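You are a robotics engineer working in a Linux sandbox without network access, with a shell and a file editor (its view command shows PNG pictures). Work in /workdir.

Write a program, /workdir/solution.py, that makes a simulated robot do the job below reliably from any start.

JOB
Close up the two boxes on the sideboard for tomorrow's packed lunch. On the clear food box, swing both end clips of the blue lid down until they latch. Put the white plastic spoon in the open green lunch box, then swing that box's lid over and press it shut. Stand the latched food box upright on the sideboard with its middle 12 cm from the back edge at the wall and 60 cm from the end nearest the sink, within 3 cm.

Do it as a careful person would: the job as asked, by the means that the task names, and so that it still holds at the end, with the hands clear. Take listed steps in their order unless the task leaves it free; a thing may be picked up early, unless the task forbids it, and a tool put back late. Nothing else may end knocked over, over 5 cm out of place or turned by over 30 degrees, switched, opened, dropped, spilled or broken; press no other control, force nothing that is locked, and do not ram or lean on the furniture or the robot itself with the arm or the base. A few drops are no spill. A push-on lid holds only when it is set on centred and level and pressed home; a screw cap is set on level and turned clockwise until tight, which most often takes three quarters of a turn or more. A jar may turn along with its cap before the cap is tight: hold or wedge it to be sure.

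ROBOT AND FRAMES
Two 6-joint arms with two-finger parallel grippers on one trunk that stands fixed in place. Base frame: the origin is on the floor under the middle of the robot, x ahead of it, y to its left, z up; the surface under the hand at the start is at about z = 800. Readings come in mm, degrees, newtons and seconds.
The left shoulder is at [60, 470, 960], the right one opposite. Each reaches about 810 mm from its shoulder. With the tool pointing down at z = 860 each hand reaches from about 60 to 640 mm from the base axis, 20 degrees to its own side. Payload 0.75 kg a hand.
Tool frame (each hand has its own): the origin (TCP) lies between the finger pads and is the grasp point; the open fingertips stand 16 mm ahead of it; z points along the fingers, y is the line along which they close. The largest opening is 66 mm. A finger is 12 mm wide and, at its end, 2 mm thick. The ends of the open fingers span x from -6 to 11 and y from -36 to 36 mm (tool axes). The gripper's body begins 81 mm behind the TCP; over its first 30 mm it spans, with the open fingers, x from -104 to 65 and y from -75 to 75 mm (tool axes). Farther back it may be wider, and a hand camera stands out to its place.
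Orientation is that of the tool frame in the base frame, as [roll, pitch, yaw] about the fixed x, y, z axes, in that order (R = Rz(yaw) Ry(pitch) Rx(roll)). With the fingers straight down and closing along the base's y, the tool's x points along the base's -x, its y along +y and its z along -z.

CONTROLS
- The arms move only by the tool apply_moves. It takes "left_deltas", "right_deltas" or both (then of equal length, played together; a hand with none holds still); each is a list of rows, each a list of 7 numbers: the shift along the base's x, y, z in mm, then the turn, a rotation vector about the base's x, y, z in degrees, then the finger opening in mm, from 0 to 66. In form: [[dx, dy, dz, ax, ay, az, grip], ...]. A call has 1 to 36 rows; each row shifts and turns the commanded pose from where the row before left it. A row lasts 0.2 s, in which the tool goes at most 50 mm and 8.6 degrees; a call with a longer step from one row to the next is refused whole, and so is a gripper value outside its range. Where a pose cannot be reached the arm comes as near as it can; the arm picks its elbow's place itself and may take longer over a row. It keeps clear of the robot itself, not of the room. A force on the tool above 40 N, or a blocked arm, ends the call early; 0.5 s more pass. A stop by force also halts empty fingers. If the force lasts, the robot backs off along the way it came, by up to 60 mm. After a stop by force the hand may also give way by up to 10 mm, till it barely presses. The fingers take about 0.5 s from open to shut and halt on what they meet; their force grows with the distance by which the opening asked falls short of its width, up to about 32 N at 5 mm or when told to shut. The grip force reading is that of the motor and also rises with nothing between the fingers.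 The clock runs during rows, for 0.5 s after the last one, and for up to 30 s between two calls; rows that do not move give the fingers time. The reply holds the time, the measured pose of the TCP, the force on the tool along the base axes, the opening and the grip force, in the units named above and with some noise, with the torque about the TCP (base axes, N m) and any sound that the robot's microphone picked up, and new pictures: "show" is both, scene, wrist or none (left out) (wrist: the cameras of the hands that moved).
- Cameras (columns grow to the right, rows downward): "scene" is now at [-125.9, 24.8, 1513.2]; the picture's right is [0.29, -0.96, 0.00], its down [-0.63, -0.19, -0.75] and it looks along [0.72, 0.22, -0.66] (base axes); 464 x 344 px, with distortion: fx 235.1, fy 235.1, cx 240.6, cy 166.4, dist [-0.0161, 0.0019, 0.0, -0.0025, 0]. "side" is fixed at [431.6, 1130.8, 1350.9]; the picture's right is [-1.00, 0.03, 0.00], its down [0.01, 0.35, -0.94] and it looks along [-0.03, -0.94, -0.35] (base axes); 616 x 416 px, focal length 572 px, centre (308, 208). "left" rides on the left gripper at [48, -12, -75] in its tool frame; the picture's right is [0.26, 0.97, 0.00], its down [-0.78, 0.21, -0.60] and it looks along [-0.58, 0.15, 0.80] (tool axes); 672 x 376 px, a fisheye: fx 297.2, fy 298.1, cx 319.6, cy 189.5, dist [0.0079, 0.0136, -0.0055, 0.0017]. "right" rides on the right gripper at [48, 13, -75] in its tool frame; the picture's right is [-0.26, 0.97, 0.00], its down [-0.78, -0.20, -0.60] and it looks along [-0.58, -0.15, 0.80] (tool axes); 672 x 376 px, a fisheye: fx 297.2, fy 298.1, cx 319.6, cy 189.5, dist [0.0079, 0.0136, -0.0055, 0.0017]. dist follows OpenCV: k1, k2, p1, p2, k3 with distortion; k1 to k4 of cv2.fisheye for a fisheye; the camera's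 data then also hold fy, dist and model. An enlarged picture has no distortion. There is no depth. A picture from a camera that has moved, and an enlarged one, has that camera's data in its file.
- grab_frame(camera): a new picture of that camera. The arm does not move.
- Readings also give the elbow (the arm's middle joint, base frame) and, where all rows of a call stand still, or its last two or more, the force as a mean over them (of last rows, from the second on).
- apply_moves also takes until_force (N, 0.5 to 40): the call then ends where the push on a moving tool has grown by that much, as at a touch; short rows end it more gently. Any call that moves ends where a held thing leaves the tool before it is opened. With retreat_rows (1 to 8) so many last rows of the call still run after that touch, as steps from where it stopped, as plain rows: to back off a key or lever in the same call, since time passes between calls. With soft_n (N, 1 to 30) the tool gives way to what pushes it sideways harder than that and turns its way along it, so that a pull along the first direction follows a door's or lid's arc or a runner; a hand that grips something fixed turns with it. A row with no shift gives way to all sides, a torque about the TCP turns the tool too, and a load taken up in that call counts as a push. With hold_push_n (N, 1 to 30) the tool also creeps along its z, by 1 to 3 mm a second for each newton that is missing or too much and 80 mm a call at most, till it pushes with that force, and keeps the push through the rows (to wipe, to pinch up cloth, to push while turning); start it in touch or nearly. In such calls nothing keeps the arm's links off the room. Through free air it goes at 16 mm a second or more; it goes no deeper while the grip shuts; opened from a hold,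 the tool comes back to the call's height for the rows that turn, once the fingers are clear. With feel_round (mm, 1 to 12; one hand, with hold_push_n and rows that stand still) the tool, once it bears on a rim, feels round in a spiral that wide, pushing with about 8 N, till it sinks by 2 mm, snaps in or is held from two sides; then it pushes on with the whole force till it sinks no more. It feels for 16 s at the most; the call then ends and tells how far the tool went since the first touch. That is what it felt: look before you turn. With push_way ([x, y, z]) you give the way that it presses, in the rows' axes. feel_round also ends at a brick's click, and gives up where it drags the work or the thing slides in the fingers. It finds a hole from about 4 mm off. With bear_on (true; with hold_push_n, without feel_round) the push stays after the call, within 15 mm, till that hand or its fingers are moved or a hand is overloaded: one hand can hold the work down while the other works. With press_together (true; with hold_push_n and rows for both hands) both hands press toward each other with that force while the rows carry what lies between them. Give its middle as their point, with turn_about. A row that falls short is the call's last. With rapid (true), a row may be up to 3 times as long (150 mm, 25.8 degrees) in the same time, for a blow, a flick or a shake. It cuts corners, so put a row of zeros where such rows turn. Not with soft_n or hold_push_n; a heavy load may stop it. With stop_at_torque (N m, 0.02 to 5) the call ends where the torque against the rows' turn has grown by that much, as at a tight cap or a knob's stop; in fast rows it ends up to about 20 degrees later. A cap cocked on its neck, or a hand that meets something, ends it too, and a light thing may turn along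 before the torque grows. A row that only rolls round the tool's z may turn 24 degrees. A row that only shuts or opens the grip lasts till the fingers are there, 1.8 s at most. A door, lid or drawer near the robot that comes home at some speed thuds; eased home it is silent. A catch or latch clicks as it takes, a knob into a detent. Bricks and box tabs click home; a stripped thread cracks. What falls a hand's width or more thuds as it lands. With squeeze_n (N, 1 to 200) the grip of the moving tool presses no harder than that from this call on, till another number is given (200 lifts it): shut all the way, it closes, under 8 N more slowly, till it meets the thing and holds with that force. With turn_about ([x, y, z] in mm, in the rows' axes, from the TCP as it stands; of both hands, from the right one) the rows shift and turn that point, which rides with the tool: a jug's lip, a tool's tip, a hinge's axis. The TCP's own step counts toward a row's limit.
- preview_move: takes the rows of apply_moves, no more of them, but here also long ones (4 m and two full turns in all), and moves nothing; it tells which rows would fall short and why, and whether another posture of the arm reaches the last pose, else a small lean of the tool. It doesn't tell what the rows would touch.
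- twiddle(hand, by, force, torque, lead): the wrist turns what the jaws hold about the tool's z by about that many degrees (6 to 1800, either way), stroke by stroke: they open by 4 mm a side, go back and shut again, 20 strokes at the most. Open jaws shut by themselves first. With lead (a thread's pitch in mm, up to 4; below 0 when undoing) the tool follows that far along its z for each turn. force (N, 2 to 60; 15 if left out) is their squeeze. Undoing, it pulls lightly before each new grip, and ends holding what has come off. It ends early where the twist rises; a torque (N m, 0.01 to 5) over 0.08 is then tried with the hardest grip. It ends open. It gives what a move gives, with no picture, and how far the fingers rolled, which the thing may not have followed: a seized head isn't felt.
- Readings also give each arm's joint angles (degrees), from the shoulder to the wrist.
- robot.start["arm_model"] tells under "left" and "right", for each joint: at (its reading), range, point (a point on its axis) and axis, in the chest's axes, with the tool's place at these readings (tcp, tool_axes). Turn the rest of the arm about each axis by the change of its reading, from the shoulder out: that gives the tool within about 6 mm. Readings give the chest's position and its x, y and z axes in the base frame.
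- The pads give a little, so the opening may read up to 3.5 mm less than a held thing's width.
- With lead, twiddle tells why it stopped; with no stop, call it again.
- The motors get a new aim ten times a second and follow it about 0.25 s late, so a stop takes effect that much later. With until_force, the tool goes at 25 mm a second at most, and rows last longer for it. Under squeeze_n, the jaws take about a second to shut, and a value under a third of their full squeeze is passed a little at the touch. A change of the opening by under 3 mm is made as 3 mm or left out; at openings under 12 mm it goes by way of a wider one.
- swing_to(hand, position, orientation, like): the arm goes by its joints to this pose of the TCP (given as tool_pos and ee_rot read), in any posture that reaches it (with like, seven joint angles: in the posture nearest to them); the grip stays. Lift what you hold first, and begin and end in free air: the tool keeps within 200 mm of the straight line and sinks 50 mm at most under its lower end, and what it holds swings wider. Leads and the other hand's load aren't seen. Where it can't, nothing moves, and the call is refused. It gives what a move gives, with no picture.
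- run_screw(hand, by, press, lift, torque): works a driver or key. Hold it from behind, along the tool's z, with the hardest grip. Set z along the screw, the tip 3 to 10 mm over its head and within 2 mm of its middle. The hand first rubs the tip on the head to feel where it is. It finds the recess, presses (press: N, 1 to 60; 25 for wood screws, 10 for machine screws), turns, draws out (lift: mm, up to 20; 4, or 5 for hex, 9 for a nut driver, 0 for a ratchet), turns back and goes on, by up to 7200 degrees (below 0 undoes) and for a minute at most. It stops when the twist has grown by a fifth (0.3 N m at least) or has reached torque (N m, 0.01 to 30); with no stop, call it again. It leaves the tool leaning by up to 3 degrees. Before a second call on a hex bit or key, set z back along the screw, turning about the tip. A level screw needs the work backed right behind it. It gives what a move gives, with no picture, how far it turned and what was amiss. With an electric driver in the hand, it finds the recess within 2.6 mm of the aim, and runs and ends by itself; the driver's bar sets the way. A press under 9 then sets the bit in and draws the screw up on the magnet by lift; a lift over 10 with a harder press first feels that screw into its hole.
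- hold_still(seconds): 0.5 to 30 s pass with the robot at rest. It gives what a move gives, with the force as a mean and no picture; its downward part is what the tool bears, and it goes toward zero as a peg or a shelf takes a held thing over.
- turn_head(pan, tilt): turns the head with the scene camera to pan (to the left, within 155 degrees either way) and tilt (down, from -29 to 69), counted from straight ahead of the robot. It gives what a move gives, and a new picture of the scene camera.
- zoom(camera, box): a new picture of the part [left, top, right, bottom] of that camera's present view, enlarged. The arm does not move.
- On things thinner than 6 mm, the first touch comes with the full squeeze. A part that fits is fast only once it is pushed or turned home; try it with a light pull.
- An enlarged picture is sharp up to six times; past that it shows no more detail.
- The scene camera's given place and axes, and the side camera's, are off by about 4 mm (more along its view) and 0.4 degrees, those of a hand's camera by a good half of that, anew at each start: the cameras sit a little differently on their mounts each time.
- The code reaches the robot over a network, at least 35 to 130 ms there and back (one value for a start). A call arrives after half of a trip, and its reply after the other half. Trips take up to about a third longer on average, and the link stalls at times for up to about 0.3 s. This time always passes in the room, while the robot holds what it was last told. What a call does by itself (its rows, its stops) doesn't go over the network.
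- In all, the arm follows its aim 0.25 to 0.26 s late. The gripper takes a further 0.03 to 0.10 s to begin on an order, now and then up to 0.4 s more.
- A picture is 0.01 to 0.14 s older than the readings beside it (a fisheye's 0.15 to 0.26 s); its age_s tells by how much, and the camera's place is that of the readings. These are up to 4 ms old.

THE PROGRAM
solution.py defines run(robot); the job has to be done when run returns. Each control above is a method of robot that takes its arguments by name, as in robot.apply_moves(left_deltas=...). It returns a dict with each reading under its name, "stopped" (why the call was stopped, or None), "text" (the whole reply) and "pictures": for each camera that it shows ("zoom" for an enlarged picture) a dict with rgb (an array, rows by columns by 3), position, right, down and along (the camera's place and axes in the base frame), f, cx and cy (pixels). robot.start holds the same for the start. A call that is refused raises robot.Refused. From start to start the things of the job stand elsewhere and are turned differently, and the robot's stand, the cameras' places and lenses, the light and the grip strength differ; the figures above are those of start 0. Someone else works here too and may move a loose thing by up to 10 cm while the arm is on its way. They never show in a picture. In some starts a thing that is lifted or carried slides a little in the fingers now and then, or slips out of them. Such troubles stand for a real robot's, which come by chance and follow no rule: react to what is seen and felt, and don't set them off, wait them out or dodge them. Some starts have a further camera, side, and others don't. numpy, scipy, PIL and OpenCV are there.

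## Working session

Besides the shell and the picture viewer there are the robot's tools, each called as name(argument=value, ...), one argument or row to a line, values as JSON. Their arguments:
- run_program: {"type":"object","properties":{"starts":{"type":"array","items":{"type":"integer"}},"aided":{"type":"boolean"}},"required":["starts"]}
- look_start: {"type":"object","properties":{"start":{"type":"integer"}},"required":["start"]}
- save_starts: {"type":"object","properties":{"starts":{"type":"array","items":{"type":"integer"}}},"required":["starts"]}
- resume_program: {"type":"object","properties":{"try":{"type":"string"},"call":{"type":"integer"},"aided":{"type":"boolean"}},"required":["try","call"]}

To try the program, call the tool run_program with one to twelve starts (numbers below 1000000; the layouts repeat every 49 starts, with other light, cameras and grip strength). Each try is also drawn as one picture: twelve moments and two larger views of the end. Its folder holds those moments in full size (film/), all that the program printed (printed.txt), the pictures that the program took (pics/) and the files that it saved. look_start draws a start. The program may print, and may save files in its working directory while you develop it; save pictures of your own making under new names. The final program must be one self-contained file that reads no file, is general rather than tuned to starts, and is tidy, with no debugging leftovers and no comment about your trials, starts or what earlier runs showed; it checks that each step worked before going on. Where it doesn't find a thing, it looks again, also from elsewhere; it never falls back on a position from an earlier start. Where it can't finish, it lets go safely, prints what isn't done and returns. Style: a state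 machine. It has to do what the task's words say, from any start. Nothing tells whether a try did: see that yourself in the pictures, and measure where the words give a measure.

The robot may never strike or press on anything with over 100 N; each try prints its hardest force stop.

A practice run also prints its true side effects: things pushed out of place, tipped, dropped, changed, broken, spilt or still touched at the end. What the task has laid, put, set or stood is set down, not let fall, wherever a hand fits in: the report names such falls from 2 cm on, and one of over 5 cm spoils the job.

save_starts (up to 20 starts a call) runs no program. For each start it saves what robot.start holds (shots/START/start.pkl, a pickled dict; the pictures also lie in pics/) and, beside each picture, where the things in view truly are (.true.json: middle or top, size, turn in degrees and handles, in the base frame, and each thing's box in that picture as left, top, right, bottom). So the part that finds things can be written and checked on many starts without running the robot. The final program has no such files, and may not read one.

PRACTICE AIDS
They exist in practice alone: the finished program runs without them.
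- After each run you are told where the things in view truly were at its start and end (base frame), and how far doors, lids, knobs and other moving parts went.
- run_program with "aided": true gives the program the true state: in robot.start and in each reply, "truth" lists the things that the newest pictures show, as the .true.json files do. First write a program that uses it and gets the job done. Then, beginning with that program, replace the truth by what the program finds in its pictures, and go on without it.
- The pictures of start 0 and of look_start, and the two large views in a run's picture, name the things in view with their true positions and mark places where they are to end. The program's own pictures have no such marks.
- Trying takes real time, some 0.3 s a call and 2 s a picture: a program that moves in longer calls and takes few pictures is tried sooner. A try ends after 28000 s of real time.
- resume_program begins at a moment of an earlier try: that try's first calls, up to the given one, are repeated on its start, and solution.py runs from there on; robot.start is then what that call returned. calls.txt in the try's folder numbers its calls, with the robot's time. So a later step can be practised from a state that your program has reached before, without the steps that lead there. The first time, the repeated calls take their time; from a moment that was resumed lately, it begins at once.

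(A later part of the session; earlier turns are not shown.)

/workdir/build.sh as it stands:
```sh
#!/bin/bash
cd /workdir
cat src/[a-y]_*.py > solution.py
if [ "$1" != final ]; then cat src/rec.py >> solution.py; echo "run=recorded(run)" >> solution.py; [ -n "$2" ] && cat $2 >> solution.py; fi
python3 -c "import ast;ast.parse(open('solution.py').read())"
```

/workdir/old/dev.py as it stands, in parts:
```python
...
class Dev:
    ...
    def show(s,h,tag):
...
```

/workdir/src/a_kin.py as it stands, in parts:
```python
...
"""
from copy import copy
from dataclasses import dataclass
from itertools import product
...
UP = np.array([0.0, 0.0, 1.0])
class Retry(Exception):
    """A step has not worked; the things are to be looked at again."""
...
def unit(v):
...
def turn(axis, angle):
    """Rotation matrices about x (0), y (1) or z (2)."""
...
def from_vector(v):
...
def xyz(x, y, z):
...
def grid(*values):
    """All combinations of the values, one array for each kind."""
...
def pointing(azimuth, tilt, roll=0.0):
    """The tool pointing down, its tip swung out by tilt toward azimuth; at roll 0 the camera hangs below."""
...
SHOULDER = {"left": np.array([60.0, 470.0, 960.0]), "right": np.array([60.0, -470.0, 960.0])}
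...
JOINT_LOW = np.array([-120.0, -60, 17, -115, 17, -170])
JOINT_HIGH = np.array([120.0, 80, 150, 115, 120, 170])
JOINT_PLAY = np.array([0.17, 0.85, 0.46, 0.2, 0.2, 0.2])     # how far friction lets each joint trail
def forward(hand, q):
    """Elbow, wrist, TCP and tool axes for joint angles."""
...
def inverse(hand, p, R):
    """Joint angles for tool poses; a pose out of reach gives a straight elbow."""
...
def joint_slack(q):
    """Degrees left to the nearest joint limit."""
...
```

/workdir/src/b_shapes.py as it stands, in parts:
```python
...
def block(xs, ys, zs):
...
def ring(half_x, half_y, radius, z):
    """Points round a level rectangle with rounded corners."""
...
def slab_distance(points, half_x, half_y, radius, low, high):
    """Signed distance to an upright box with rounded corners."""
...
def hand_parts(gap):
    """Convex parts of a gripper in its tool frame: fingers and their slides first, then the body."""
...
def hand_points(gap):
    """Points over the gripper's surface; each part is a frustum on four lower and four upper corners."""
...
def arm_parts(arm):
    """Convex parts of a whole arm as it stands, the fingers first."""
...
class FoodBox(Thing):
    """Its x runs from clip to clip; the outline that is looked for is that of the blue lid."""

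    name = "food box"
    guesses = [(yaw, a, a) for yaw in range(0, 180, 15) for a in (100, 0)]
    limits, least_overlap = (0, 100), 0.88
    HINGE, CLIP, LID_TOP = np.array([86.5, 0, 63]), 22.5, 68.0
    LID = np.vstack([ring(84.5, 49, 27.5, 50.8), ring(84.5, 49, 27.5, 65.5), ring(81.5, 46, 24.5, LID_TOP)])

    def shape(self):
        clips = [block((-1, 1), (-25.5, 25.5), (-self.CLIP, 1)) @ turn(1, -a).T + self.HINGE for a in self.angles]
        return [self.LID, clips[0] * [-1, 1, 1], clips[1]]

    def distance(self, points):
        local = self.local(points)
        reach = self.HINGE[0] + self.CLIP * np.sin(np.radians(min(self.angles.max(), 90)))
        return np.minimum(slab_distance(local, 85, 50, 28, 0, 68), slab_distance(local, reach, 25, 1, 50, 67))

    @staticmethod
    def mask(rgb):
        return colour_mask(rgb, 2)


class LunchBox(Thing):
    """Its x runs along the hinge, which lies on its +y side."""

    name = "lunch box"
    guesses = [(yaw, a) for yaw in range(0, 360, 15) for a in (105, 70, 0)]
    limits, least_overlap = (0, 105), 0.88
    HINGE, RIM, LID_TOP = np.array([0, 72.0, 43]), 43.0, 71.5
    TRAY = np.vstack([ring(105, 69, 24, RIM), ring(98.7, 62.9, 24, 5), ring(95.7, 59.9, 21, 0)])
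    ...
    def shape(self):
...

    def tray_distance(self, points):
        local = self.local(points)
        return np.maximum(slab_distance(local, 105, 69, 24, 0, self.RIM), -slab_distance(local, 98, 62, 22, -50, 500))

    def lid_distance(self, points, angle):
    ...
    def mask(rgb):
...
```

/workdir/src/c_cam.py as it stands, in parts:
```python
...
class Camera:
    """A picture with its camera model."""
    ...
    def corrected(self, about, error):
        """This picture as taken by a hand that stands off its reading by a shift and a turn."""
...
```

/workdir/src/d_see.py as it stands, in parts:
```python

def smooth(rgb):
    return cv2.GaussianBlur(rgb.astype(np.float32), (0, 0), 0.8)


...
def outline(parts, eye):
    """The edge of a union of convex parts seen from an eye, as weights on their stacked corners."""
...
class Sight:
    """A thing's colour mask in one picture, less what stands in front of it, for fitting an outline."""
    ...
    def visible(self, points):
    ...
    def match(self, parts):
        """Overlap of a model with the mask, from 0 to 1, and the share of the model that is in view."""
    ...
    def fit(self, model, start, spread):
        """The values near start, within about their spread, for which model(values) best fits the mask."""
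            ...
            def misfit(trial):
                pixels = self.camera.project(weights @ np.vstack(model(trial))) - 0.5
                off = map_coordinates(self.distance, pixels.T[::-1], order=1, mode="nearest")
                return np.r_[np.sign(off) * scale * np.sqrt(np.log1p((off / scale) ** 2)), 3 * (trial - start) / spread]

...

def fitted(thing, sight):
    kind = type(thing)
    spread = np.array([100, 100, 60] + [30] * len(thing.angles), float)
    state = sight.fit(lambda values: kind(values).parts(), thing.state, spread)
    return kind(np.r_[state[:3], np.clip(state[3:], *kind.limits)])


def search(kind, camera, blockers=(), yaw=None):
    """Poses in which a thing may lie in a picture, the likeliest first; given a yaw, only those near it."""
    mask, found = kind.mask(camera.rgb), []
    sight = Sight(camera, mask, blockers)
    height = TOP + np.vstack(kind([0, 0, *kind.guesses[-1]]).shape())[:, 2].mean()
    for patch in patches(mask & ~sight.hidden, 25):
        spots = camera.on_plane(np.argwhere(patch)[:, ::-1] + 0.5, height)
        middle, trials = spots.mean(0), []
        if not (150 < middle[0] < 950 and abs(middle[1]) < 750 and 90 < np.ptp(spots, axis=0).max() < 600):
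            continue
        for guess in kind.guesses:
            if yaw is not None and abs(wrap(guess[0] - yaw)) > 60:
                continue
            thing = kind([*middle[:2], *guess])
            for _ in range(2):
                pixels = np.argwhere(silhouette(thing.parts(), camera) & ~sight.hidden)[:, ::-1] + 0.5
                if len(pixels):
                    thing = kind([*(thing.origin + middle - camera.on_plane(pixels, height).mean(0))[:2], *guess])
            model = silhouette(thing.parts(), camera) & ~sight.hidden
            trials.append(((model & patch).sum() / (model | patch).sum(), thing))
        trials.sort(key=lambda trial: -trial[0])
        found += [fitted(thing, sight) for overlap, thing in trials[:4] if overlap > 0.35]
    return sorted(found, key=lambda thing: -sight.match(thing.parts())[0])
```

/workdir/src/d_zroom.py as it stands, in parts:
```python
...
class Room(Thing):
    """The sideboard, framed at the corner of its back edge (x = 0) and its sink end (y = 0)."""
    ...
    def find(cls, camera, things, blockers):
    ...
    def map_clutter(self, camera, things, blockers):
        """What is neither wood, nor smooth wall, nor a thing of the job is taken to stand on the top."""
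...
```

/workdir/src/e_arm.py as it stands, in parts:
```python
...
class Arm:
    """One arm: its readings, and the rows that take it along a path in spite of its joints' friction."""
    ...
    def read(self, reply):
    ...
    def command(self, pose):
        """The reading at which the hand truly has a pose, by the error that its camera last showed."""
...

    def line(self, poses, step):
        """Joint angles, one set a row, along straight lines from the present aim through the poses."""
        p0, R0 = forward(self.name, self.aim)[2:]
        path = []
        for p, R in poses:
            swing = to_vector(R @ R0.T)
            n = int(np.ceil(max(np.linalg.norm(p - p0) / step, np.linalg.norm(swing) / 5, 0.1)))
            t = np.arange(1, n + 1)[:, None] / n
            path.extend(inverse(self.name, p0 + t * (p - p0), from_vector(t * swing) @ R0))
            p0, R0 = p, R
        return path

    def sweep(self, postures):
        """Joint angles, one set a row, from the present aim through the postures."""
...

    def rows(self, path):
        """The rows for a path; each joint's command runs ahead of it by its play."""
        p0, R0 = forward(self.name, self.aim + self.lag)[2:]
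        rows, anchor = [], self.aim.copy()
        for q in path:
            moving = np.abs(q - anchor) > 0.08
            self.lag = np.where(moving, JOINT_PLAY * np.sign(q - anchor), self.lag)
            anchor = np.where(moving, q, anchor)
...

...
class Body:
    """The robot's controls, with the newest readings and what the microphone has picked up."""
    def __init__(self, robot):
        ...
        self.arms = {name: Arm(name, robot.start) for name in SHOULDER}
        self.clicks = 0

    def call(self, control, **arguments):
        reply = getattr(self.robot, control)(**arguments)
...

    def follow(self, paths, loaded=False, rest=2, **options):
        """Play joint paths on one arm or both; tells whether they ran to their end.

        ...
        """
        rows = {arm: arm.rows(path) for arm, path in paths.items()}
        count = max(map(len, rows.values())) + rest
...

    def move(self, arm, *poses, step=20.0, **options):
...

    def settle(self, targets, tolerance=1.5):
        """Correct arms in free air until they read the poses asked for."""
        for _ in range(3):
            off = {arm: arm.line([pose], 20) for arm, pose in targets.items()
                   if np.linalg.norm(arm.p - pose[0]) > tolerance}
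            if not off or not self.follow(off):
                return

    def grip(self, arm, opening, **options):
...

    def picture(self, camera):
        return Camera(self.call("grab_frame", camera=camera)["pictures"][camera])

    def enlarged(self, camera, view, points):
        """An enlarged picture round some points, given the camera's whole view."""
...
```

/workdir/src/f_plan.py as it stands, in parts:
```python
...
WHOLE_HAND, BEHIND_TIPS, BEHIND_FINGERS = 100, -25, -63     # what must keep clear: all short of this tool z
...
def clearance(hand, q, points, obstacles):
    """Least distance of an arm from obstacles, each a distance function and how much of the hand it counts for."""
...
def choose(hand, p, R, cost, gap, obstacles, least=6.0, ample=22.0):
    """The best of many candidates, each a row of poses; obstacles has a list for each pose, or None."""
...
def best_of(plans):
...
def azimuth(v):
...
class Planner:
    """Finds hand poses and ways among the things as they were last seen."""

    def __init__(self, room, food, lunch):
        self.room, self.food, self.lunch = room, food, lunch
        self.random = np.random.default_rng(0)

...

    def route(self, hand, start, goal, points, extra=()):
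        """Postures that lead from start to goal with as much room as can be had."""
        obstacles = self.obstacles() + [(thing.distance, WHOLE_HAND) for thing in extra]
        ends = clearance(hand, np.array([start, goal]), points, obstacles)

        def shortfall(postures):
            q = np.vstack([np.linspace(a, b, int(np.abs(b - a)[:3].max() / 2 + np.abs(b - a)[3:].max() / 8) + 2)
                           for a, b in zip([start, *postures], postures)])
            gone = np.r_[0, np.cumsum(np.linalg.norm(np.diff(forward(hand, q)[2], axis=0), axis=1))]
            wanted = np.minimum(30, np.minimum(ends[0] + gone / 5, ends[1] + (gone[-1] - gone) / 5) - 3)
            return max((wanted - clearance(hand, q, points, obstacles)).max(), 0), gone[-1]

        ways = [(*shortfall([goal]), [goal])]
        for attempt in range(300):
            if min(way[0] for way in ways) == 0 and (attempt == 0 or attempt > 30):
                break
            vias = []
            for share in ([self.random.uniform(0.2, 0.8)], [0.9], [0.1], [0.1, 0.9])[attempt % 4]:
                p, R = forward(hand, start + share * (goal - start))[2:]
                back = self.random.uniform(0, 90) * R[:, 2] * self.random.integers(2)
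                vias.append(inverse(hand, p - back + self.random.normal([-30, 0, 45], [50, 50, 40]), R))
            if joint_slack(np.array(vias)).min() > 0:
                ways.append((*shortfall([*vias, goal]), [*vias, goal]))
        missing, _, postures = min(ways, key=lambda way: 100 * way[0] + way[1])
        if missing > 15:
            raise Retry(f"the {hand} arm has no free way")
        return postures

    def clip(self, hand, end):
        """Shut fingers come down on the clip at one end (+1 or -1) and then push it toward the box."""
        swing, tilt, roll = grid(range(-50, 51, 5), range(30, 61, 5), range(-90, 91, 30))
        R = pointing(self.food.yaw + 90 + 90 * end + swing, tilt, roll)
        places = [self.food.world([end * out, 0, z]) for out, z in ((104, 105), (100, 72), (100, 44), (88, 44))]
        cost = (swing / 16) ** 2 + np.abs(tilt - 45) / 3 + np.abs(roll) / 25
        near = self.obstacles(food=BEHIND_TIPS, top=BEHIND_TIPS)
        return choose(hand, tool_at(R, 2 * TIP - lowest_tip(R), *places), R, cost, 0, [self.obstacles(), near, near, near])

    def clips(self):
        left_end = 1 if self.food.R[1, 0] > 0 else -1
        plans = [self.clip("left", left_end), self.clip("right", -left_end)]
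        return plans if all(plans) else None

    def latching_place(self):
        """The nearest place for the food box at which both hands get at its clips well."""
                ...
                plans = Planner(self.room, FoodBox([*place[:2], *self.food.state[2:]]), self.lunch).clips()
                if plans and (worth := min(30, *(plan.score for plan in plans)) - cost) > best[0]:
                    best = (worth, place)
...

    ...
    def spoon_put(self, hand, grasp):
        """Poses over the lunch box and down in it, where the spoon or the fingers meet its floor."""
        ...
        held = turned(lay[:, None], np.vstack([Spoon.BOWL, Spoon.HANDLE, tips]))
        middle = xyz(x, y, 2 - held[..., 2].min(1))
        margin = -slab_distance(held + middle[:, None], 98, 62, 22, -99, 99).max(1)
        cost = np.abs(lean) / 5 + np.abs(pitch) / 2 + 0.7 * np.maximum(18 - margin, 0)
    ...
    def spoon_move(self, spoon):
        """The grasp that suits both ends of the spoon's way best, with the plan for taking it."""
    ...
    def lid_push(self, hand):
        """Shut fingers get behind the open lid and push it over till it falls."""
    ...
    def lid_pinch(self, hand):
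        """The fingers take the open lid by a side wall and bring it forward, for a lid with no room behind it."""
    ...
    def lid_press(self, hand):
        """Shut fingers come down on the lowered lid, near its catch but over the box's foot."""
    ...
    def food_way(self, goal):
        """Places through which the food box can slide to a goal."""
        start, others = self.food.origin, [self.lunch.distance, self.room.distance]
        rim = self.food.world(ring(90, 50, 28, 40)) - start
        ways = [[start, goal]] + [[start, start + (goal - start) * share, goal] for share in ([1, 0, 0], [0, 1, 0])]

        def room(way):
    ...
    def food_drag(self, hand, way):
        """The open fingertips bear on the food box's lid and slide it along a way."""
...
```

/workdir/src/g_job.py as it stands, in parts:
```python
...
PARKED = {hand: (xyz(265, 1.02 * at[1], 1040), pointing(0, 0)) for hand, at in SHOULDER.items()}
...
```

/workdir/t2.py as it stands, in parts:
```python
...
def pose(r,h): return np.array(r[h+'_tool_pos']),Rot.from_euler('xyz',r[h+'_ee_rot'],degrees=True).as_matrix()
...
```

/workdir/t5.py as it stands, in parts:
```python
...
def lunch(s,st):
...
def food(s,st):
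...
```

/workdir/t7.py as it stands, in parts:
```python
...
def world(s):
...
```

```bash
cd /workdir && cp -r src old/src_ctx2 && python3 - <<'EOF'
import re
p='src/f_plan.py'; s=open(p).read()
a=s.index('    def route(self'); b=s.index('    def clip(self')
s=s[:a]+'''    def route(self, hand, start, goal, points, extra=()):
        """Postures that lead from start to goal, bent at random until the arm has room all the way."""
        obstacles = self.obstacles() + [(thing.distance, WHOLE_HAND) for thing in extra]
        ends = clearance(hand, np.array([start, goal]), points, obstacles)

        def judged(stops):
            q = np.vstack([np.linspace(a, b, int(np.abs(b - a)[:3].max() / 2 + np.abs(b - a)[3:].max() / 8) + 2)[1:]
                           for a, b in zip(stops, stops[1:])])
            gone = np.cumsum(np.linalg.norm(np.diff(forward(hand, np.vstack([start, q]))[2], axis=0), axis=1))
            wanted = np.minimum(32, np.minimum(ends[0] + gone / 5, ends[1] + (gone[-1] - gone) / 5) - 2)
            lack = np.maximum(wanted - clearance(hand, q, points, obstacles), 0)
            return lack.max() + lack.sum() / 4 + gone[-1] / 60, lack.max(), stops

        straight = start + np.array([0, 0.12, 0.3, 0.5, 0.7, 0.88, 1])[:, None] * (goal - start)
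        best = judged(straight)
        for attempt in range(500):
            if best[1] < 2 + attempt / 80:
                break
            bump = np.exp(-((np.arange(7) - self.random.uniform(0.5, 5.5)) / self.random.uniform(0.7, 4)) ** 2)
            shift = self.random.normal(0, self.random.uniform(1, 14) * np.array([1, 1, 1.3, 1, 1.5, 1]))
            stops = np.clip((straight if attempt < 40 else best[2]) + bump[:, None] * shift, JOINT_LOW, JOINT_HIGH)
            best = min(best, judged(np.vstack([start, stops[1:-1], goal])), key=lambda way: way[0])
        if best[1] > 15:
            raise Retry(f"the {hand} arm has no free way")
        return best[2][1:]

    def viewpoint(self, plan, thing, eye, gap):
        """A pose near a plan's first one from which the hand's camera fixes the hand well against a thing."""
        p0, R0 = plan.poses[0]
        back, rise, side, nod = grid((0, 35, 70, 105), (0, 40), (-50, 0, 50), (-12, 0, 12, 24))
        R = np.stack([R0 @ turn(1, nod * share) for share in (1, 0.66, 0.33)], 1)
        shift = xyz(side, 0, -back) @ R0.T + rise[:, None] * UP
        p = p0 + shift[:, None] * np.array([1, 0.66, 0.33])[:, None]
        cost = np.linalg.norm(shift, axis=1) / 25 + np.abs(nod) / 8
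        cost += 6 * np.array([eye.doubt(thing, pose, gap) for pose in zip(p[:, 0], R[:, 0])])
        view = choose(plan.hand, p, R, cost, gap, [self.obstacles()] * 3, least=min(plan.clearance, 15) - 2)
        return view.poses[0] if view else plan.poses[0]

'''+s[b:]
s=s.replace('''    def __init__(self, room, food, lunch):
        self.room, self.food, self.lunch = room, food, lunch
''','''    def __init__(self, room, food, lunch, spoon=None):
        self.room, self.food, self.lunch, self.spoon = room, food, lunch, spoon
''')
s=s.replace('''        start, others = self.food.origin, [self.lunch.distance, self.room.distance]
        rim = self.food.world(ring(90, 50, 28, 40)) - start
''','''        start, others = self.food.origin, [thing.distance for thing in (self.lunch, self.room, self.spoon) if thing]
        rim = self.food.world(np.vstack([ring(90, 50, 28, 40), ring(78, 43, 24, 5)])) - start
''')
open(p,'w').write(s)

p='src/d_see.py'; s=open(p).read()
s=s.replace('''def fitted(thing, sight):''','''class Eye:
    """A hand's camera in its tool frame, for telling beforehand what it would see."""

    def __init__(self, camera, arm):
        self.camera = copy(camera)
        self.camera.position, self.camera.axes = (camera.position - arm.p) @ arm.R, camera.axes @ arm.R
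        self.sights = {}

    def doubt(self, thing, pose, gap):
        """By about how many mm the TCP's place stays uncertain after a look at a thing from a pose."""
        if gap not in self.sights:
            self.sights[gap] = Sight(self.camera, np.zeros(self.camera.rgb.shape[:2], bool), hand_parts(gap)[:4])
        parts = [(part - pose[0]) @ pose[1] for part in thing.parts()]
        edge = outline(parts, self.camera.position) @ np.vstack(parts)
        along = np.roll(edge, -1, 0) - edge
        across = unit(np.cross(edge - self.camera.position, along) + 1e-9)
        used = self.sights[gap].visible(edge) & (np.linalg.norm(along, axis=1) < 5)
        rows = np.c_[across, np.radians(np.cross(edge, across))][used]
        return np.sqrt(np.trace(np.linalg.inv(rows.T @ rows / 10 + np.diag(HAND_SPREAD ** -2))[:3, :3]))


def fitted(thing, sight):''')
s=s.replace('''def smooth(rgb):''','''HAND_SPREAD = np.array([8.0, 8, 8, 3, 3, 3])       # how far a hand tends to stand off its reading, as shift and turn


def smooth(rgb):''')
open(p,'w').write(s)
EOF
cat > t11.py <<'EOF'
from t7 import *
d0=pickle.load(open('shots/0/start.pkl','rb'))
eyes={h:Eye(Camera(d0['pictures'][h]),Arm(h,d0)) for h in SHOULDER}
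for s in list(map(int,sys.argv[1:])):
    R,F,L,S=world(s); P=Planner(R,F,L); o='%2d y%4d'%(s,L.yaw); t0=time.time()
    pk,g=P.spoon_move(S); put=P.spoon_put(pk.hand,g)
    push=best_of(P.lid_push(h) for h in SHOULDER) or best_of(P.lid_pinch(h) for h in SHOULDER)
    for n,pl,th,gap in(('clip',P.clip('left',1),F,0),('pick',pk,S,28),('put',put,L,8),('lid',push,L,0)):
        if not pl: continue
        v=P.viewpoint(pl,th,eyes[pl.hand],gap); e=eyes[pl.hand]
        t1=time.time()
        try: r=P.route(pl.hand,inverse(pl.hand,*pl.poses[0]),inverse(pl.hand,*PARKED[pl.hand]),hand_points(gap)); r='ok'
        except Retry: r='NO'
        o+=' | %s %.1f>%.1f d%3.0f %s %.0fs'%(n,e.doubt(th,pl.poses[0],gap),e.doubt(th,v,gap),np.linalg.norm(v[0]-pl.poses[0][0]),r,time.time()-t1)
    print(o,'%.0fs'%(time.time()-t0),flush=True)
EOF
(python3 t11.py 22 0 1 4 5 7 8 9 & python3 t11.py 13 25 29 26 14 3 10 31; wait)
```

```text
13 y 152 | pick 7.8>4.9 d 50 ok 0s | put 4.6>3.2 d 35 ok 0s | lid 3.9>2.7 d 35 ok 1s 4s
25 y  64 | clip 2.9>3.0 d 35 ok 0s | pick 7.7>4.7 d 50 ok 0s | put 7.4>5.5 d 50 ok 0s | lid 5.3>3.2 d 15 ok 0s 6s
29 y  88 | clip 5.6>5.9 d 54 ok 1s | pick 6.8>5.7 d 50 ok 0s | put 7.0>4.2 d105 ok 0s | lid 5.4>3.2 d 89 ok 0s 4s
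22 y  27 | clip 3.2>2.8 d  0 ok 0s | pick 8.4>5.6 d 50 ok 0s | put 9.8>5.1 d 50 ok 15s | lid 5.7>3.1 d  0 ok 0s 18s
26 y -31 | clip 2.8>2.8 d  0 ok 0s | pick 7.1>6.6 d 50 ok 0s | put 5.9>4.7 d 50 ok 1s | lid 6.0>3.4 d  0 ok 0s 6s
 0 y -87 | clip 3.2>2.4 d  0 ok 0s | pick 8.4>5.6 d 50 ok 0s | put 5.7>3.9 d116 ok 0s | lid 5.7>4.1 d 35 ok 0s 2s
 1 y-102 | clip 2.8>2.8 d  0 ok 0s | pick 7.0>6.2 d  0 ok 0s | put 9.2>2.6 d 69 ok 0s | lid 5.8>4.2 d 39 ok 0s 3s
14 y   2 | clip 5.0>4.1 d 35 ok 1s | pick 7.0>5.3 d 46 ok 1s | put 11.8>3.4 d 50 ok 1s | lid 5.3>3.1 d  0 ok 0s 5s
 4 y -20 | clip 2.8>2.8 d  0 ok 0s | pick 5.9>5.2 d  0 ok 0s | put 6.3>2.6 d 86 ok 0s | lid 5.9>3.3 d  0 ok 0s 4s
 3 y  88 | clip 3.9>3.9 d 50 ok 1s | pick 8.2>5.3 d 50 ok 0s | put 4.7>4.7 d  0 ok 0s | lid 5.4>3.3 d 35 ok 0s 4s
 5 y  80 | pick 6.8>5.4 d 50 ok 0s | put 5.4>3.2 d 70 ok 0s | lid 5.3>3.2 d 15 ok 0s 2s
 7 y-179 | pick 8.4>5.6 d 50 ok 0s | put 11.7>4.0 d 75 ok 0s | lid 6.5>2.7 d 61 ok 0s 3s
 8 y  90 | pick 6.8>6.2 d 40 ok 1s | put 11.6>3.8 d116 ok 0s | lid 4.9>3.2 d 22 ok 0s 4s
10 y   5 | clip 3.1>3.1 d  0 ok 1s | pick 8.8>7.0 d  0 ok 0s | put 11.8>5.4 d126 ok 3s | lid 5.2>3.4 d 86 ok 0s 7s
31 y-102 | clip 3.4>2.7 d  0 ok 0s | pick 8.4>5.6 d 50 ok 0s | put 5.7>3.9 d116 ok 0s | lid 6.5>5.3 d 40 ok 0s 2s
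 9 y  86 | clip 3.8>3.8 d  0 ok 3s | pick 8.0>5.1 d 50 ok 0s | put 11.9>3.2 d 74 ok 0s | lid 5.3>3.2 d 15 ok 0s 6s
```

```bash
cd /workdir && python3 - <<'EOF'
p='src/f_plan.py'; s=open(p).read()
a=s.index('    def viewpoint(self'); b=s.index('    def clip(self')
s=s[:a]+'''    def viewpoint(self, plan, thing, eye, gap, points):
        """A pose near a plan's first one from which the hand's camera fixes the hand well against a thing."""
        p0, R0 = plan.poses[0]
        back, rise, side, nod = grid((0, 35, 70, 105), (0, 40), (-50, 0, 50), (-12, 0, 12, 24))
        shares = np.array([1, 0.66, 0.33])
        shift = xyz(side, 0, -back) @ R0.T + rise[:, None] * UP
        p, R = p0 + shift[:, None] * shares[:, None], R0 @ turn(1, nod[:, None] * shares)
        q = inverse(plan.hand, p, R)
        free = clearance(plan.hand, q, points, self.obstacles())
        cost = (6 * np.array([eye.doubt(thing, pose, gap) for pose in zip(p[:, 0], R[:, 0])])
                + np.linalg.norm(shift, axis=1) / 25 + np.abs(nod) / 8 + np.maximum(28 - free[:, 0], 0)
                + 3 * np.maximum(14 - free.min(1), 0) + 3 * np.maximum(6 - joint_slack(q).min(1), 0))
        return p[cost.argmin(), 0], R[cost.argmin(), 0]

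    def overlook(self, hand, thing):
        """A pose from which a hand's camera looks down into or round a thing."""
        swing, tilt, roll, away = grid(range(-30, 31, 15), range(10, 46, 5), range(-90, 91, 45), (110, 150))
        R = pointing(azimuth(thing.origin - SHOULDER[hand]) + swing, tilt, roll)
        p = thing.origin + 30 * R[..., 0] - away[:, None] * R[..., 2]
        cost = tilt / 3 + np.abs(swing) / 15 + np.abs(roll) / 45 + np.abs(away - 150) / 10
        return choose(hand, p[:, None], R, cost, 66, [self.obstacles()], least=15, ample=30)

'''+s[b:]
s=s.replace("middle = xyz(x, y, 2 - held[..., 2].min(1))","middle = xyz(x, y, 7 - held[..., 2].min(1))")
s=s.replace("margin = -slab_distance(held + middle[:, None], 98, 62, 22, -99, 99).max(1)","margin = -LunchBox.outside(held + middle[:, None]).max(1)")
open(p,'w').write(s)

p='src/b_shapes.py'; s=open(p).read()
s=s.replace('''    def tray_distance(self, points):
        local = self.local(points)
        return np.maximum(slab_distance(local, 105, 69, 24, 0, self.RIM), -slab_distance(local, 98, 62, 22, -50, 500))
''','''    @staticmethod
    def outside(local):
        """How far points lie outside the tray's inner walls, seen from above."""
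        return slab_distance(local, 98, 62, 22, -500, 500)

    def contains(self, spoon):
        return self.outside(self.local(np.vstack(spoon.parts()))).max() < 6

    def tray_distance(self, points):
        local = self.local(points)
        return np.maximum(slab_distance(local, 105, 69, 24, 0, self.RIM), -self.outside(local))
''')
open(p,'w').write(s)

p='src/d_see.py'; s=open(p).read()
s=s.replace("3 * (trial - start) / spread]","5 * (trial - start) / spread]")
s=s.replace("spread = np.array([100, 100, 60] + [30] * len(thing.angles), float)","spread = np.array([150, 150, 100] + [50] * len(thing.angles), float)")
s=s.replace("and 90 < np.ptp(spots","and 60 < np.ptp(spots")
open(p,'w').write(s)

p='src/e_arm.py'; s=open(p).read()
s=s.replace('''    def line(self, poses, step):''','''    def true_pose(self):
        return self.p + self.error[:3], from_vector(self.error[3:]) @ self.R

    def line(self, poses, step):''')
s=s.replace('''    def rows(self, path):
        """The rows for a path; each joint's command runs ahead of it by its play."""''','''    def rows(self, path, lead):
        """The rows for a path; each joint's command runs ahead of it by its play, or by the share lead of it."""''')
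s=s.replace("self.lag = np.where(moving, JOINT_PLAY * np.sign(q - anchor), self.lag)","self.lag = np.where(moving & (self.lag * (q - anchor) <= 0), lead * JOINT_PLAY * np.sign(q - anchor), self.lag)")
s=s.replace("def follow(self, paths, loaded=False, rest=2, **options):","def follow(self, paths, loaded=False, rest=2, lead=1.0, **options):")
s=s.replace("rows = {arm: arm.rows(path) for arm","rows = {arm: arm.rows(path, lead) for arm")
s=s.replace('''    def settle(self, targets, tolerance=1.5):
        """Correct arms in free air until they read the poses asked for."""
        for _ in range(3):
            off = {arm: arm.line([pose], 20) for arm, pose in targets.items()
                   if np.linalg.norm(arm.p - pose[0]) > tolerance}
            if not off or not self.follow(off):
                return
''','''    def settle(self, targets):
        """Correct arms in free air until they read the poses asked for."""
        for _ in range(4):
            off = {arm: arm.line([pose], 2) for arm, pose in targets.items() if np.linalg.norm(arm.p - pose[0]) > 2.2}
            if not off or not self.follow(off, lead=0.4):
                return
''')
open(p,'w').write(s)
EOF
cat > src/g_job.py <<'EOF'


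# ---------------------------------------------------------------- the job

PARKED = {hand: (xyz(265, 1.02 * at[1], 1040), pointing(0, 0)) for hand, at in SHOULDER.items()}
HEAD, HEAD_ASIDE = dict(pan=7, tilt=45), (dict(pan=32, tilt=38), dict(pan=-20, tilt=50))
STEPS = ("latching the food box", "putting the spoon in the lunch box", "shutting the lunch box",
         "standing the food box in its place")


def note(*words):
    print(*words)


@dataclass
class Load:
    """The spoon in a hand: the grasp, its points in the tool frame and the plan by which it was taken."""
    arm: Arm
    grasp: tuple
    points: np.ndarray
    pick: Plan


class Job:
    """The state machine. A state looks, then either hands over or does its work and comes round again to check it."""

    def __init__(self, robot):
        self.body = Body(robot)
        self.arms = self.body.arms
        self.eyes = {hand: Eye(Camera(robot.start["pictures"][hand]), arm) for hand, arm in self.arms.items()}
        self.has_side_camera = "side" in robot.start["pictures"]
        self.room = self.food = self.lunch = self.spoon = self.load = None
        self.view = None            # the scene camera's picture, until an arm sets out again
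        self.lid_angles = ()        # where the lunch box's lid may stand since it was last seen
        self.clips_clicked = 0
        self.lid_clicked = False
        self.done = 0               # how many of the steps

    # ------------------------------------------------------------ looking

    def things(self):
        return [thing for thing in (self.food, self.lunch, self.spoon) if thing]

    def blockers(self, camera, kind=None):
        """The arms, and the things that stand nearer to a camera than the one of this kind."""
        parts = [part for arm in self.arms.values()
                 for part in arm_parts(arm)[:4 if np.linalg.norm(arm.p - camera.position) < 120 else None]]
        things = sorted(self.things(), key=lambda thing: np.linalg.norm(thing.origin - camera.position))
        for thing in things if kind in map(type, things) else ():
            if type(thing) is kind:
                break
            parts += thing.parts()
        return parts

    def views(self, kind):
        """The scene camera's picture, and then pictures from elsewhere, each with its camera's name."""
        yield "scene", self.view
        for aside in HEAD_ASIDE:
            self.body.call("turn_head", **aside)
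            yield "scene", self.body.picture("scene")
        if self.has_side_camera:
            yield "side", self.body.picture("side")
        for hand in self.arms:
            yield hand, self.body.picture(hand)
        for thing in (self.lunch, self.food) if kind is Spoon else ():
            yield self.peek(thing)

    def measure(self, kind, name, view, yaw=None):
        """A thing of this kind in a camera's view, measured in an enlarged picture where that helps; or None."""
        for thing in search(kind, view, self.blockers(view), yaw)[:1]:
            close = view if view.fisheye else self.body.enlarged(name, view, np.vstack(thing.parts()))
            sight = Sight(close, kind.mask(close.rgb), self.blockers(view, None if view.fisheye else kind))
            thing = fitted(thing, sight)
            overlap, shown = sight.match(thing.parts())
            note("seen", name, kind.name, thing.state, "%.2f %.2f" % (overlap, shown))
            if overlap > kind.least_overlap and shown > (0.3 if view.fisheye else 0.4):
                return thing
        return None

    def locate(self, kind, yaw=None):
        for name, view in self.views(kind):
            thing = self.measure(kind, name, view, yaw) or yaw is not None and self.measure(kind, name, view)
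            if thing:
                if view is not self.view:
                    self.view = None
                return thing
        self.view = None
        raise Retry(f"the {kind.name} is not to be seen")

    def scene(self):
        if self.view is None:
            self.park()
            self.body.turn_head(HEAD)
            self.view = self.body.picture("scene")
        return self.view

    def look(self):
        """Bring the places of the two boxes up to date."""
        if self.view is None:
            self.scene()
            self.food = self.locate(FoodBox)
            self.scene()
            self.lunch = self.locate(LunchBox, self.lunch and self.lunch.yaw)
            self.lid_angles = ()

    def align(self, arm, thing, spread):
        """Find how far a hand truly stands off its reading, from its own camera's view of a thing."""
        camera = self.body.picture(arm.name)
        held = [self.load.points @ arm.R.T + arm.p] if self.load else []
        sight = Sight(camera, thing.mask(camera.rgb), self.blockers(camera) + held)
        parts = thing.parts()

        def model(error):
            return [(part - arm.p - error[:3]) @ from_vector(error[3:]) + arm.p for part in parts]

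        error = sight.fit(model, arm.error, spread)
        overlap, shown = sight.match(model(error))
        note("align", arm.name, thing.name, error, "%.2f %.2f" % (overlap, shown), arm.q.round())
        if overlap < thing.least_overlap - 0.05 or np.linalg.norm(error[:3]) > 30 or np.linalg.norm(error[3:]) > 13:
            raise Retry(f"the {thing.name} is not where it was")
        arm.error = error
        return camera.corrected(arm.p, error)

    def peek(self, thing):
        """A hand's picture down into or round a thing, with that hand's name."""
        plan = best_of(self.planner().overlook(hand, thing) for hand in self.arms)
        if not plan:
            raise Retry(f"no hand can look at the {thing.name}")
        self.park(but=plan.hand)
        self.travel({self.arms[plan.hand]: plan.poses[0]}, 66)
        return plan.hand, self.align(self.arms[plan.hand], thing, HAND_SPREAD)

    # ------------------------------------------------------------ moving

    def planner(self):
        return Planner(self.room, self.food, self.lunch, self.spoon)

    def bulk(self, arm, opening):
        """Points over a hand and what it holds."""
        if self.load and self.load.arm is arm:
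            return np.vstack([hand_points(8), self.load.points])
        return hand_points(opening)

    def travel(self, goals, opening=None):
        """Take arms through free air to poses; on the way the fingers take an opening."""
        lids = [LunchBox([*self.lunch.state[:3], angle]) for angle in self.lid_angles]
        self.view, paths = None, {}
        for arm, pose in goals.items():
            arm.grip = arm.grip if opening is None else float(opening)
            stops = self.planner().route(arm.name, inverse(arm.name, *arm.true_pose()), inverse(arm.name, *pose),
                                         self.bulk(arm, arm.grip), lids)
            paths[arm] = arm.sweep([inverse(arm.name, *arm.command(forward(arm.name, q)[2:])) for q in stops])
        if not self.body.follow(paths):
            raise Retry("an arm was stopped on its way")

    def park(self, but=None):
        """Take the arms out of the scene camera's view; a hand with the spoon waits over where it took it."""
        rests = {arm: self.load.pick.poses[0] if self.load and self.load.arm is arm else PARKED[hand]
                 for hand, arm in self.arms.items() if hand != but}
        away = {arm: pose for arm, pose in rests.items() if np.linalg.norm(arm.p - pose[0]) > 50}
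        if away and self.room:
            self.travel(away)
        elif away:
            self.body.follow({arm: arm.line([(xyz(215, arm.p[1], min(arm.p[2], 1070)), arm.R), pose], 30)
                              for arm, pose in away.items()})
        for arm in rests:
            arm.error = np.zeros(6)

    def approach(self, thing, opening, *plans):
        """Bring hands to their plans' first poses, as their cameras see them against a thing; gives arms and poses."""
        if not all(plans):
            raise Retry(f"the hands cannot get at the {thing.name}")
        work = {self.arms[plan.hand]: plan for plan in plans}
        self.travel({arm: self.planner().viewpoint(plan, thing, self.eyes[arm.name], opening, self.bulk(arm, opening))
                     for arm, plan in work.items()}, opening)
        for arm in work:
            self.align(arm, thing, HAND_SPREAD)
        self.reach({arm: [arm.command(plan.poses[0])] for arm, plan in work.items()}, 15, settle=False)
        for arm in work:
            self.align(arm, thing, HAND_SPREAD / 3)
        return {arm: [arm.command(pose) for pose in plan.poses] for arm, plan in work.items()}

    def reach(self, ways, step, settle=True):
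        """Take hands along straight lines through free air, and make sure that they get there."""
        if not self.body.follow({arm: arm.line(poses, step) for arm, poses in ways.items()}):
            raise Retry("a hand was stopped on its way")
        if settle:
            self.body.settle({arm: poses[-1] for arm, poses in ways.items()})

    def release_spoon(self, *retreat):
        arm, self.load = self.load.arm, None
        self.body.grip(arm, 20)
        self.body.move(arm, *retreat, step=12)

    def put_spoon_back(self):
        self.park()
        arm = self.load.arm
        over, (p, R) = self.load.lifted_by
        self.reach({arm: [over]}, 15)
        self.body.move(arm, (p + 3 * UP, R), step=8, loaded=True)
        self.release_spoon(over)

    def slide_food_box(self, goal):
        way = self.planner().food_way(goal)
        plan = way and best_of(self.planner().food_drag(hand, way) for hand in self.arms)
        (arm, (_, first, *others, _)), = self.approach(self.food, 50, plan).items()
        self.reach({arm: [(first[0] + 6 * UP, first[1])]}, 15)
        bear = dict(hold_push_n=7, push_way=[0, 0, -1])
        self.body.follow({arm: []}, rest=7, **bear)
        self.body.move(arm, *[(p + (arm.p - first[0]) * UP, R) for p, R in others], step=8, **bear)
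        self.food = FoodBox([*goal[:2], *self.food.state[2:]])
        self.body.move(arm, (arm.p + 55 * UP, arm.R))

    # ------------------------------------------------------------ states

    def survey(self):
        self.view = None
        self.look()
        view = self.scene()
        self.spoon = self.measure(Spoon, "scene", view)
        room = Room.find(view, self.things(), self.blockers(view))
        if room is None:
            raise Retry("the sideboard's edges are not to be seen")
        close = self.body.enlarged("scene", view, room.world(block((-400, 0), (-720, 0), (0,))))
        room = Room.find(close, self.things(), self.blockers(view)) or room
        room.map_clutter(view, self.things(), self.blockers(view))
        self.room = room
        note("room", room.state, room.goal())
        return self.latch_clips

    def latch_clips(self):
        self.look()
        if self.clips_clicked >= 2 and self.food.angles.max() < 60:
            self.done = 1
            return self.take_spoon
        plans = self.planner().clips()
        if not all(plans) or min(plan.score for plan in plans) < 24:
            place = self.planner().latching_place()
            note("make room", place - self.food.origin)
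            if np.linalg.norm(place - self.food.origin) > 10:
                self.slide_food_box(place)
                return self.latch_clips
        poses = self.approach(self.food, 0, *plans)
        for stage in (1, 2):
            self.reach({arm: some[stage:stage + 1] for arm, some in poses.items()}, 10)
        self.clips_clicked -= self.body.clicks
        self.body.follow({arm: arm.line(some[3:], 4) for arm, some in poses.items()}, loaded=True)
        for force in (15, 22, 30):
            if self.clips_clicked + self.body.clicks < 2:
                self.body.follow({arm: [] for arm in poses}, rest=10, hold_push_n=force, press_together=True)
        self.clips_clicked += self.body.clicks
        self.body.follow({arm: arm.line([(arm.p + 2 * (some[2][0] - some[3][0]), arm.R), some[0]], 12)
                          for arm, some in poses.items()})
        return self.latch_clips

    def take_spoon(self):
        self.look()
        self.scene()
        self.spoon = self.locate(Spoon)
        if self.lunch.contains(self.spoon):
            return self.spoon_packed()
        self.park()
        pick, grasp = self.planner().spoon_move(self.spoon)
        (arm, (over, (p, R))), = self.approach(self.spoon, 28, pick).items()
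        self.reach({arm: [(p + 12 * UP, R)]}, 15)
        self.body.move(arm, (p - 3 * UP, R), step=5, loaded=True)
        self.body.grip(arm, 0)
        self.load = Load(arm, grasp, (np.vstack(self.spoon.parts()) - pick.poses[1][0]) @ pick.poses[1][1], pick)
        self.load.lifted_by = [over, (arm.p, arm.R)]
        self.body.move(arm, over, step=12)
        return self.lay_spoon

    def holds_spoon(self):
        if self.load and self.load.arm.gap < 1.5:
            self.load = None
        return self.load is not None

    def lay_spoon(self):
        if not self.holds_spoon():
            return self.take_spoon
        put = self.planner().spoon_put(self.load.arm.name, self.load.grasp)
        (arm, (over, low, down)), = self.approach(self.lunch, 0, put).items()
        self.reach({arm: [low]}, 12)
        self.body.move(arm, down, step=8, loaded=True)
        self.release_spoon(low, over)
        self.spoon = None
        spoon = self.measure(Spoon, *self.peek(self.lunch))
        return self.spoon_packed() if spoon and self.lunch.contains(spoon) else self.take_spoon

    def spoon_packed(self):
        self.spoon, self.done = None, 2
        return self.swing_lid

    def swing_lid(self):
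        self.look()
        angle = self.lunch.angles[0]
        if angle < 15:
            return self.press_lid
        planner = self.planner()
        push = best_of(planner.lid_push(hand) for hand in self.arms)
        pinch = best_of(planner.lid_pinch(hand) for hand in self.arms) if not push or push.score < 15 else None
        note("push", push and (push.score, push.clearance), "pinch", pinch and (pinch.score, pinch.clearance))
        clicks = self.body.clicks
        if pinch and (angle > 90 or not push):
            (arm, (over, at, *arc, back)), = self.approach(self.lunch, 36, pinch).items()
            self.reach({arm: [over]}, 12)
            self.reach({arm: [at]}, 12)
            self.lid_angles = np.linspace(0, angle, 6)
            self.body.grip(arm, 0, squeeze_n=3)
            self.body.move(arm, *[(p + 3 * UP, R) for p, R in arc], step=7)
            self.body.grip(arm, 36, squeeze_n=200)
            self.body.move(arm, back, step=12)
        else:
            (arm, (_, behind, *sweep)), = self.approach(self.lunch, 0, push).items()
            self.reach({arm: [behind]}, 12)
            self.lid_angles = np.linspace(0, min(angle, 55), 4)
            self.body.move(arm, *sweep, step=8)
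        self.lid_clicked = self.body.clicks > clicks
        return self.swing_lid

    def press_lid(self):
        self.look()
        if self.lunch.angles[0] > 15:
            return self.swing_lid
        if self.lid_clicked:
            self.done = 3
            return self.stand_food_box
        plan = best_of(self.planner().lid_press(hand) for hand in self.arms)
        (arm, (over, near, _)), = self.approach(self.lunch, 0, plan).items()
        self.reach({arm: [near]}, 15)
        clicks = self.body.clicks
        for force in (12, 20, 30):
            if self.body.clicks == clicks:
                self.body.follow({arm: []}, rest=12, hold_push_n=force, push_way=[0, 0, -1])
        self.lid_clicked = self.body.clicks > clicks
        self.body.move(arm, over)
        return self.press_lid

    def stand_food_box(self):
        self.look()
        goal = self.room.goal()
        note("off", goal - self.food.origin)
        if np.linalg.norm(goal - self.food.origin) < 10:
            self.done = 4
            return None
        self.slide_food_box(goal)
        return self.stand_food_box

    def run(self):
        state, visits = self.survey, Counter()
        while state and visits[state] < 6:
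            visits[state] += 1
            note("==", state.__name__)
            try:
                state = state()
            except (Retry, self.body.robot.Refused) as trouble:
                print(f"Looking again: {trouble}.")
                self.view = None
                if self.holds_spoon():
                    self.look()
        print("The job is done." if self.done == len(STEPS) else "Not done: " + "; ".join(STEPS[self.done:]) + ".")


def run(robot):
    Job(robot).run()
EOF
python3 - <<'EOF'
p='/workdir/src/a_kin.py'; s=open(p).read()
s=s.replace("from copy import copy\n","from collections import Counter\nfrom copy import copy\n"); open(p,'w').write(s)
p='/workdir/src/e_arm.py'; s=open(p).read()
s=s.replace("        self.clicks = 0\n","        self.clicks = 0\n        self.head = None\n")
s=s.replace('''    def picture(self, camera):''','''    def turn_head(self, way):
        if way != self.head:
            self.call("turn_head", **way)
            self.head = way

    def picture(self, camera):''')
open(p,'w').write(s)
p='/workdir/src/g_job.py'; s=open(p).read()
s=s.replace('self.body.call("turn_head", **aside)','self.body.turn_head(aside)'); open(p,'w').write(s)
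p='/workdir/src/f_plan.py'; s=open(p).read()
s=s.replace('''        plans = [self.clip("left", left_end), self.clip("right", -left_end)]
        return plans if all(plans) else None
''','''        return [self.clip("left", left_end), self.clip("right", -left_end)]
''').replace("if plans and (worth","if all(plans) and (worth"); open(p,'w').write(s)
EOF
./build.sh && cat > show.sh <<'EOF'
#!/bin/bash
# show.sh RUNDIR_PREFIX [from-pattern]
for d in /workdir/runs/$1*; do echo "##### $d"; grep -v "zoom\|grab_frame" $d/out.txt | sed -n "/${2:-.}/,\$p" | python3 /workdir/squeeze.py; done
EOF
cat > squeeze.py <<'EOF'
import sys,re
last={}
for l in sys.stdin:
    l=l.rstrip()
    if '|' in l and l[0]=='#':
        a,b=l.split('|'); parts=re.findall(r'[FLS]\[.*?\] y\S+ t\S+|c\S+ c\S+|LL\S+',b); o=[]
        for p in parts:
            k='LL' if p.startswith('LL') else p[0]
            if last.get(k)!=p: o.append(p)
            last[k]=p
        l=a.replace('hold_push_n','push').replace(' push_way=[0, 0, -1]','v').replace(' press_together=True','T')+('| '+' '.join(o) if o else '')
    print(re.sub(r' +',' ',l)[:200])
EOF
chmod +x show.sh
```

```text
(no output)
```

run_program(
  starts=[22],
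  aided=true,
)

```text
start 22: the program ran to its end; ended at 168 s after 87 calls; force stops 1, the hardest at 40 N; side effects: none; picture: runs/013_start22/film.png
truly, at the start (base frame, mm): left food box clip middle [450.0, -217.0, 863.0], turned to 100.0 degrees (shut 0.0, open 100.0); right food box clip middle [450.0, -23.0, 863.0], turned to 100.0 degrees (shut 0.0, open 100.0); plastic spoon middle [351.0, 136.0, 806.0], turned -120.0 degrees; lunch box middle [548.0, 138.0, 821.0], turned 27.0 degrees; lunch box lid middle [497.0, 237.0, 910.0], turned to 105.0 degrees (shut 0.0, open 105.0); food box middle [450.0, -120.0, 830.0], turned 90.0 degrees; sideboard top top [488.0, -200.0, 800.0], turned -90.0 degrees; lid middle [450.0, -120.0, 859.0], turned 90.0 degrees
truly, at the end (base frame, mm): left food box clip middle [574.0, -176.0, 852.0], turned to 0.0 degrees (shut 0.0, open 100.0); right food box clip middle [574.0, -6.0, 852.0], turned to 0.0 degrees (shut 0.0, open 100.0); plastic spoon middle [545.0, 131.0, 810.0], turned -172.0 degrees; lunch box middle [549.0, 137.0, 822.0], turned 28.0 degrees; lunch box lid middle [550.0, 135.0, 867.0], turned to -0.0 degrees (shut 0.0, open 105.0); food box middle [574.0, -91.0, 830.0], turned 90.0 degrees; sideboard top top [488.0, -200.0, 800.0], turned -90.0 degrees; lid middle [598.0, -500.0, 907.0], turned -95.0 degrees; tea tin middle [598.0, -500.0, 856.0], turned -95.0 degrees; fragrant rice box middle [598.0, -360.0, 885.0], turned -90.0 degrees; napkin middle [449.0, -721.0, 801.0], its own corners [[297.0, -581.0, 801.0], [309.0, -862.0, 802.0], [592.0, -856.0, 801.0], [581.0, -574.0, 801.0]], 100% lying open; cereal bowl middle [600.0, 420.0, 834.0], turned 90.0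 degrees; kettle switch middle [301.0, 903.0, 948.0], turned to 0.0 degrees (shut 0.0, open 14.0)
truly, parts that move: left food box clip turns from 0 (shut) to 100 (open) degrees: 100 at the start, -0 to 100 on the way, 0 at the end; right food box clip turns from 0 (shut) to 100 (open) degrees: 100 at the start, -0 to 100 on the way, 0 at the end; lunch box lid turns from 0 (shut) to 105 (open) degrees: 105 at the start, -0 to 105 on the way, -0 at the end; kettle switch turns from 0 (shut) to 14 (open) degrees: 0 at the start, 0 to 0 on the way, 0 at the end; dial turns from 0 (shut) to 355 (open) degrees: 0 at the start, 0 to 0 on the way, 0 at the end; top sideboard drawer slides from 0 (shut) to 308 (open) mm: 0 at the start, 0 to 0 on the way, 0 at the end; left sideboard door turns from 0 (shut) to 108 (open) degrees: 0 at the start, 0 to 0 on the way, 0 at the end
```

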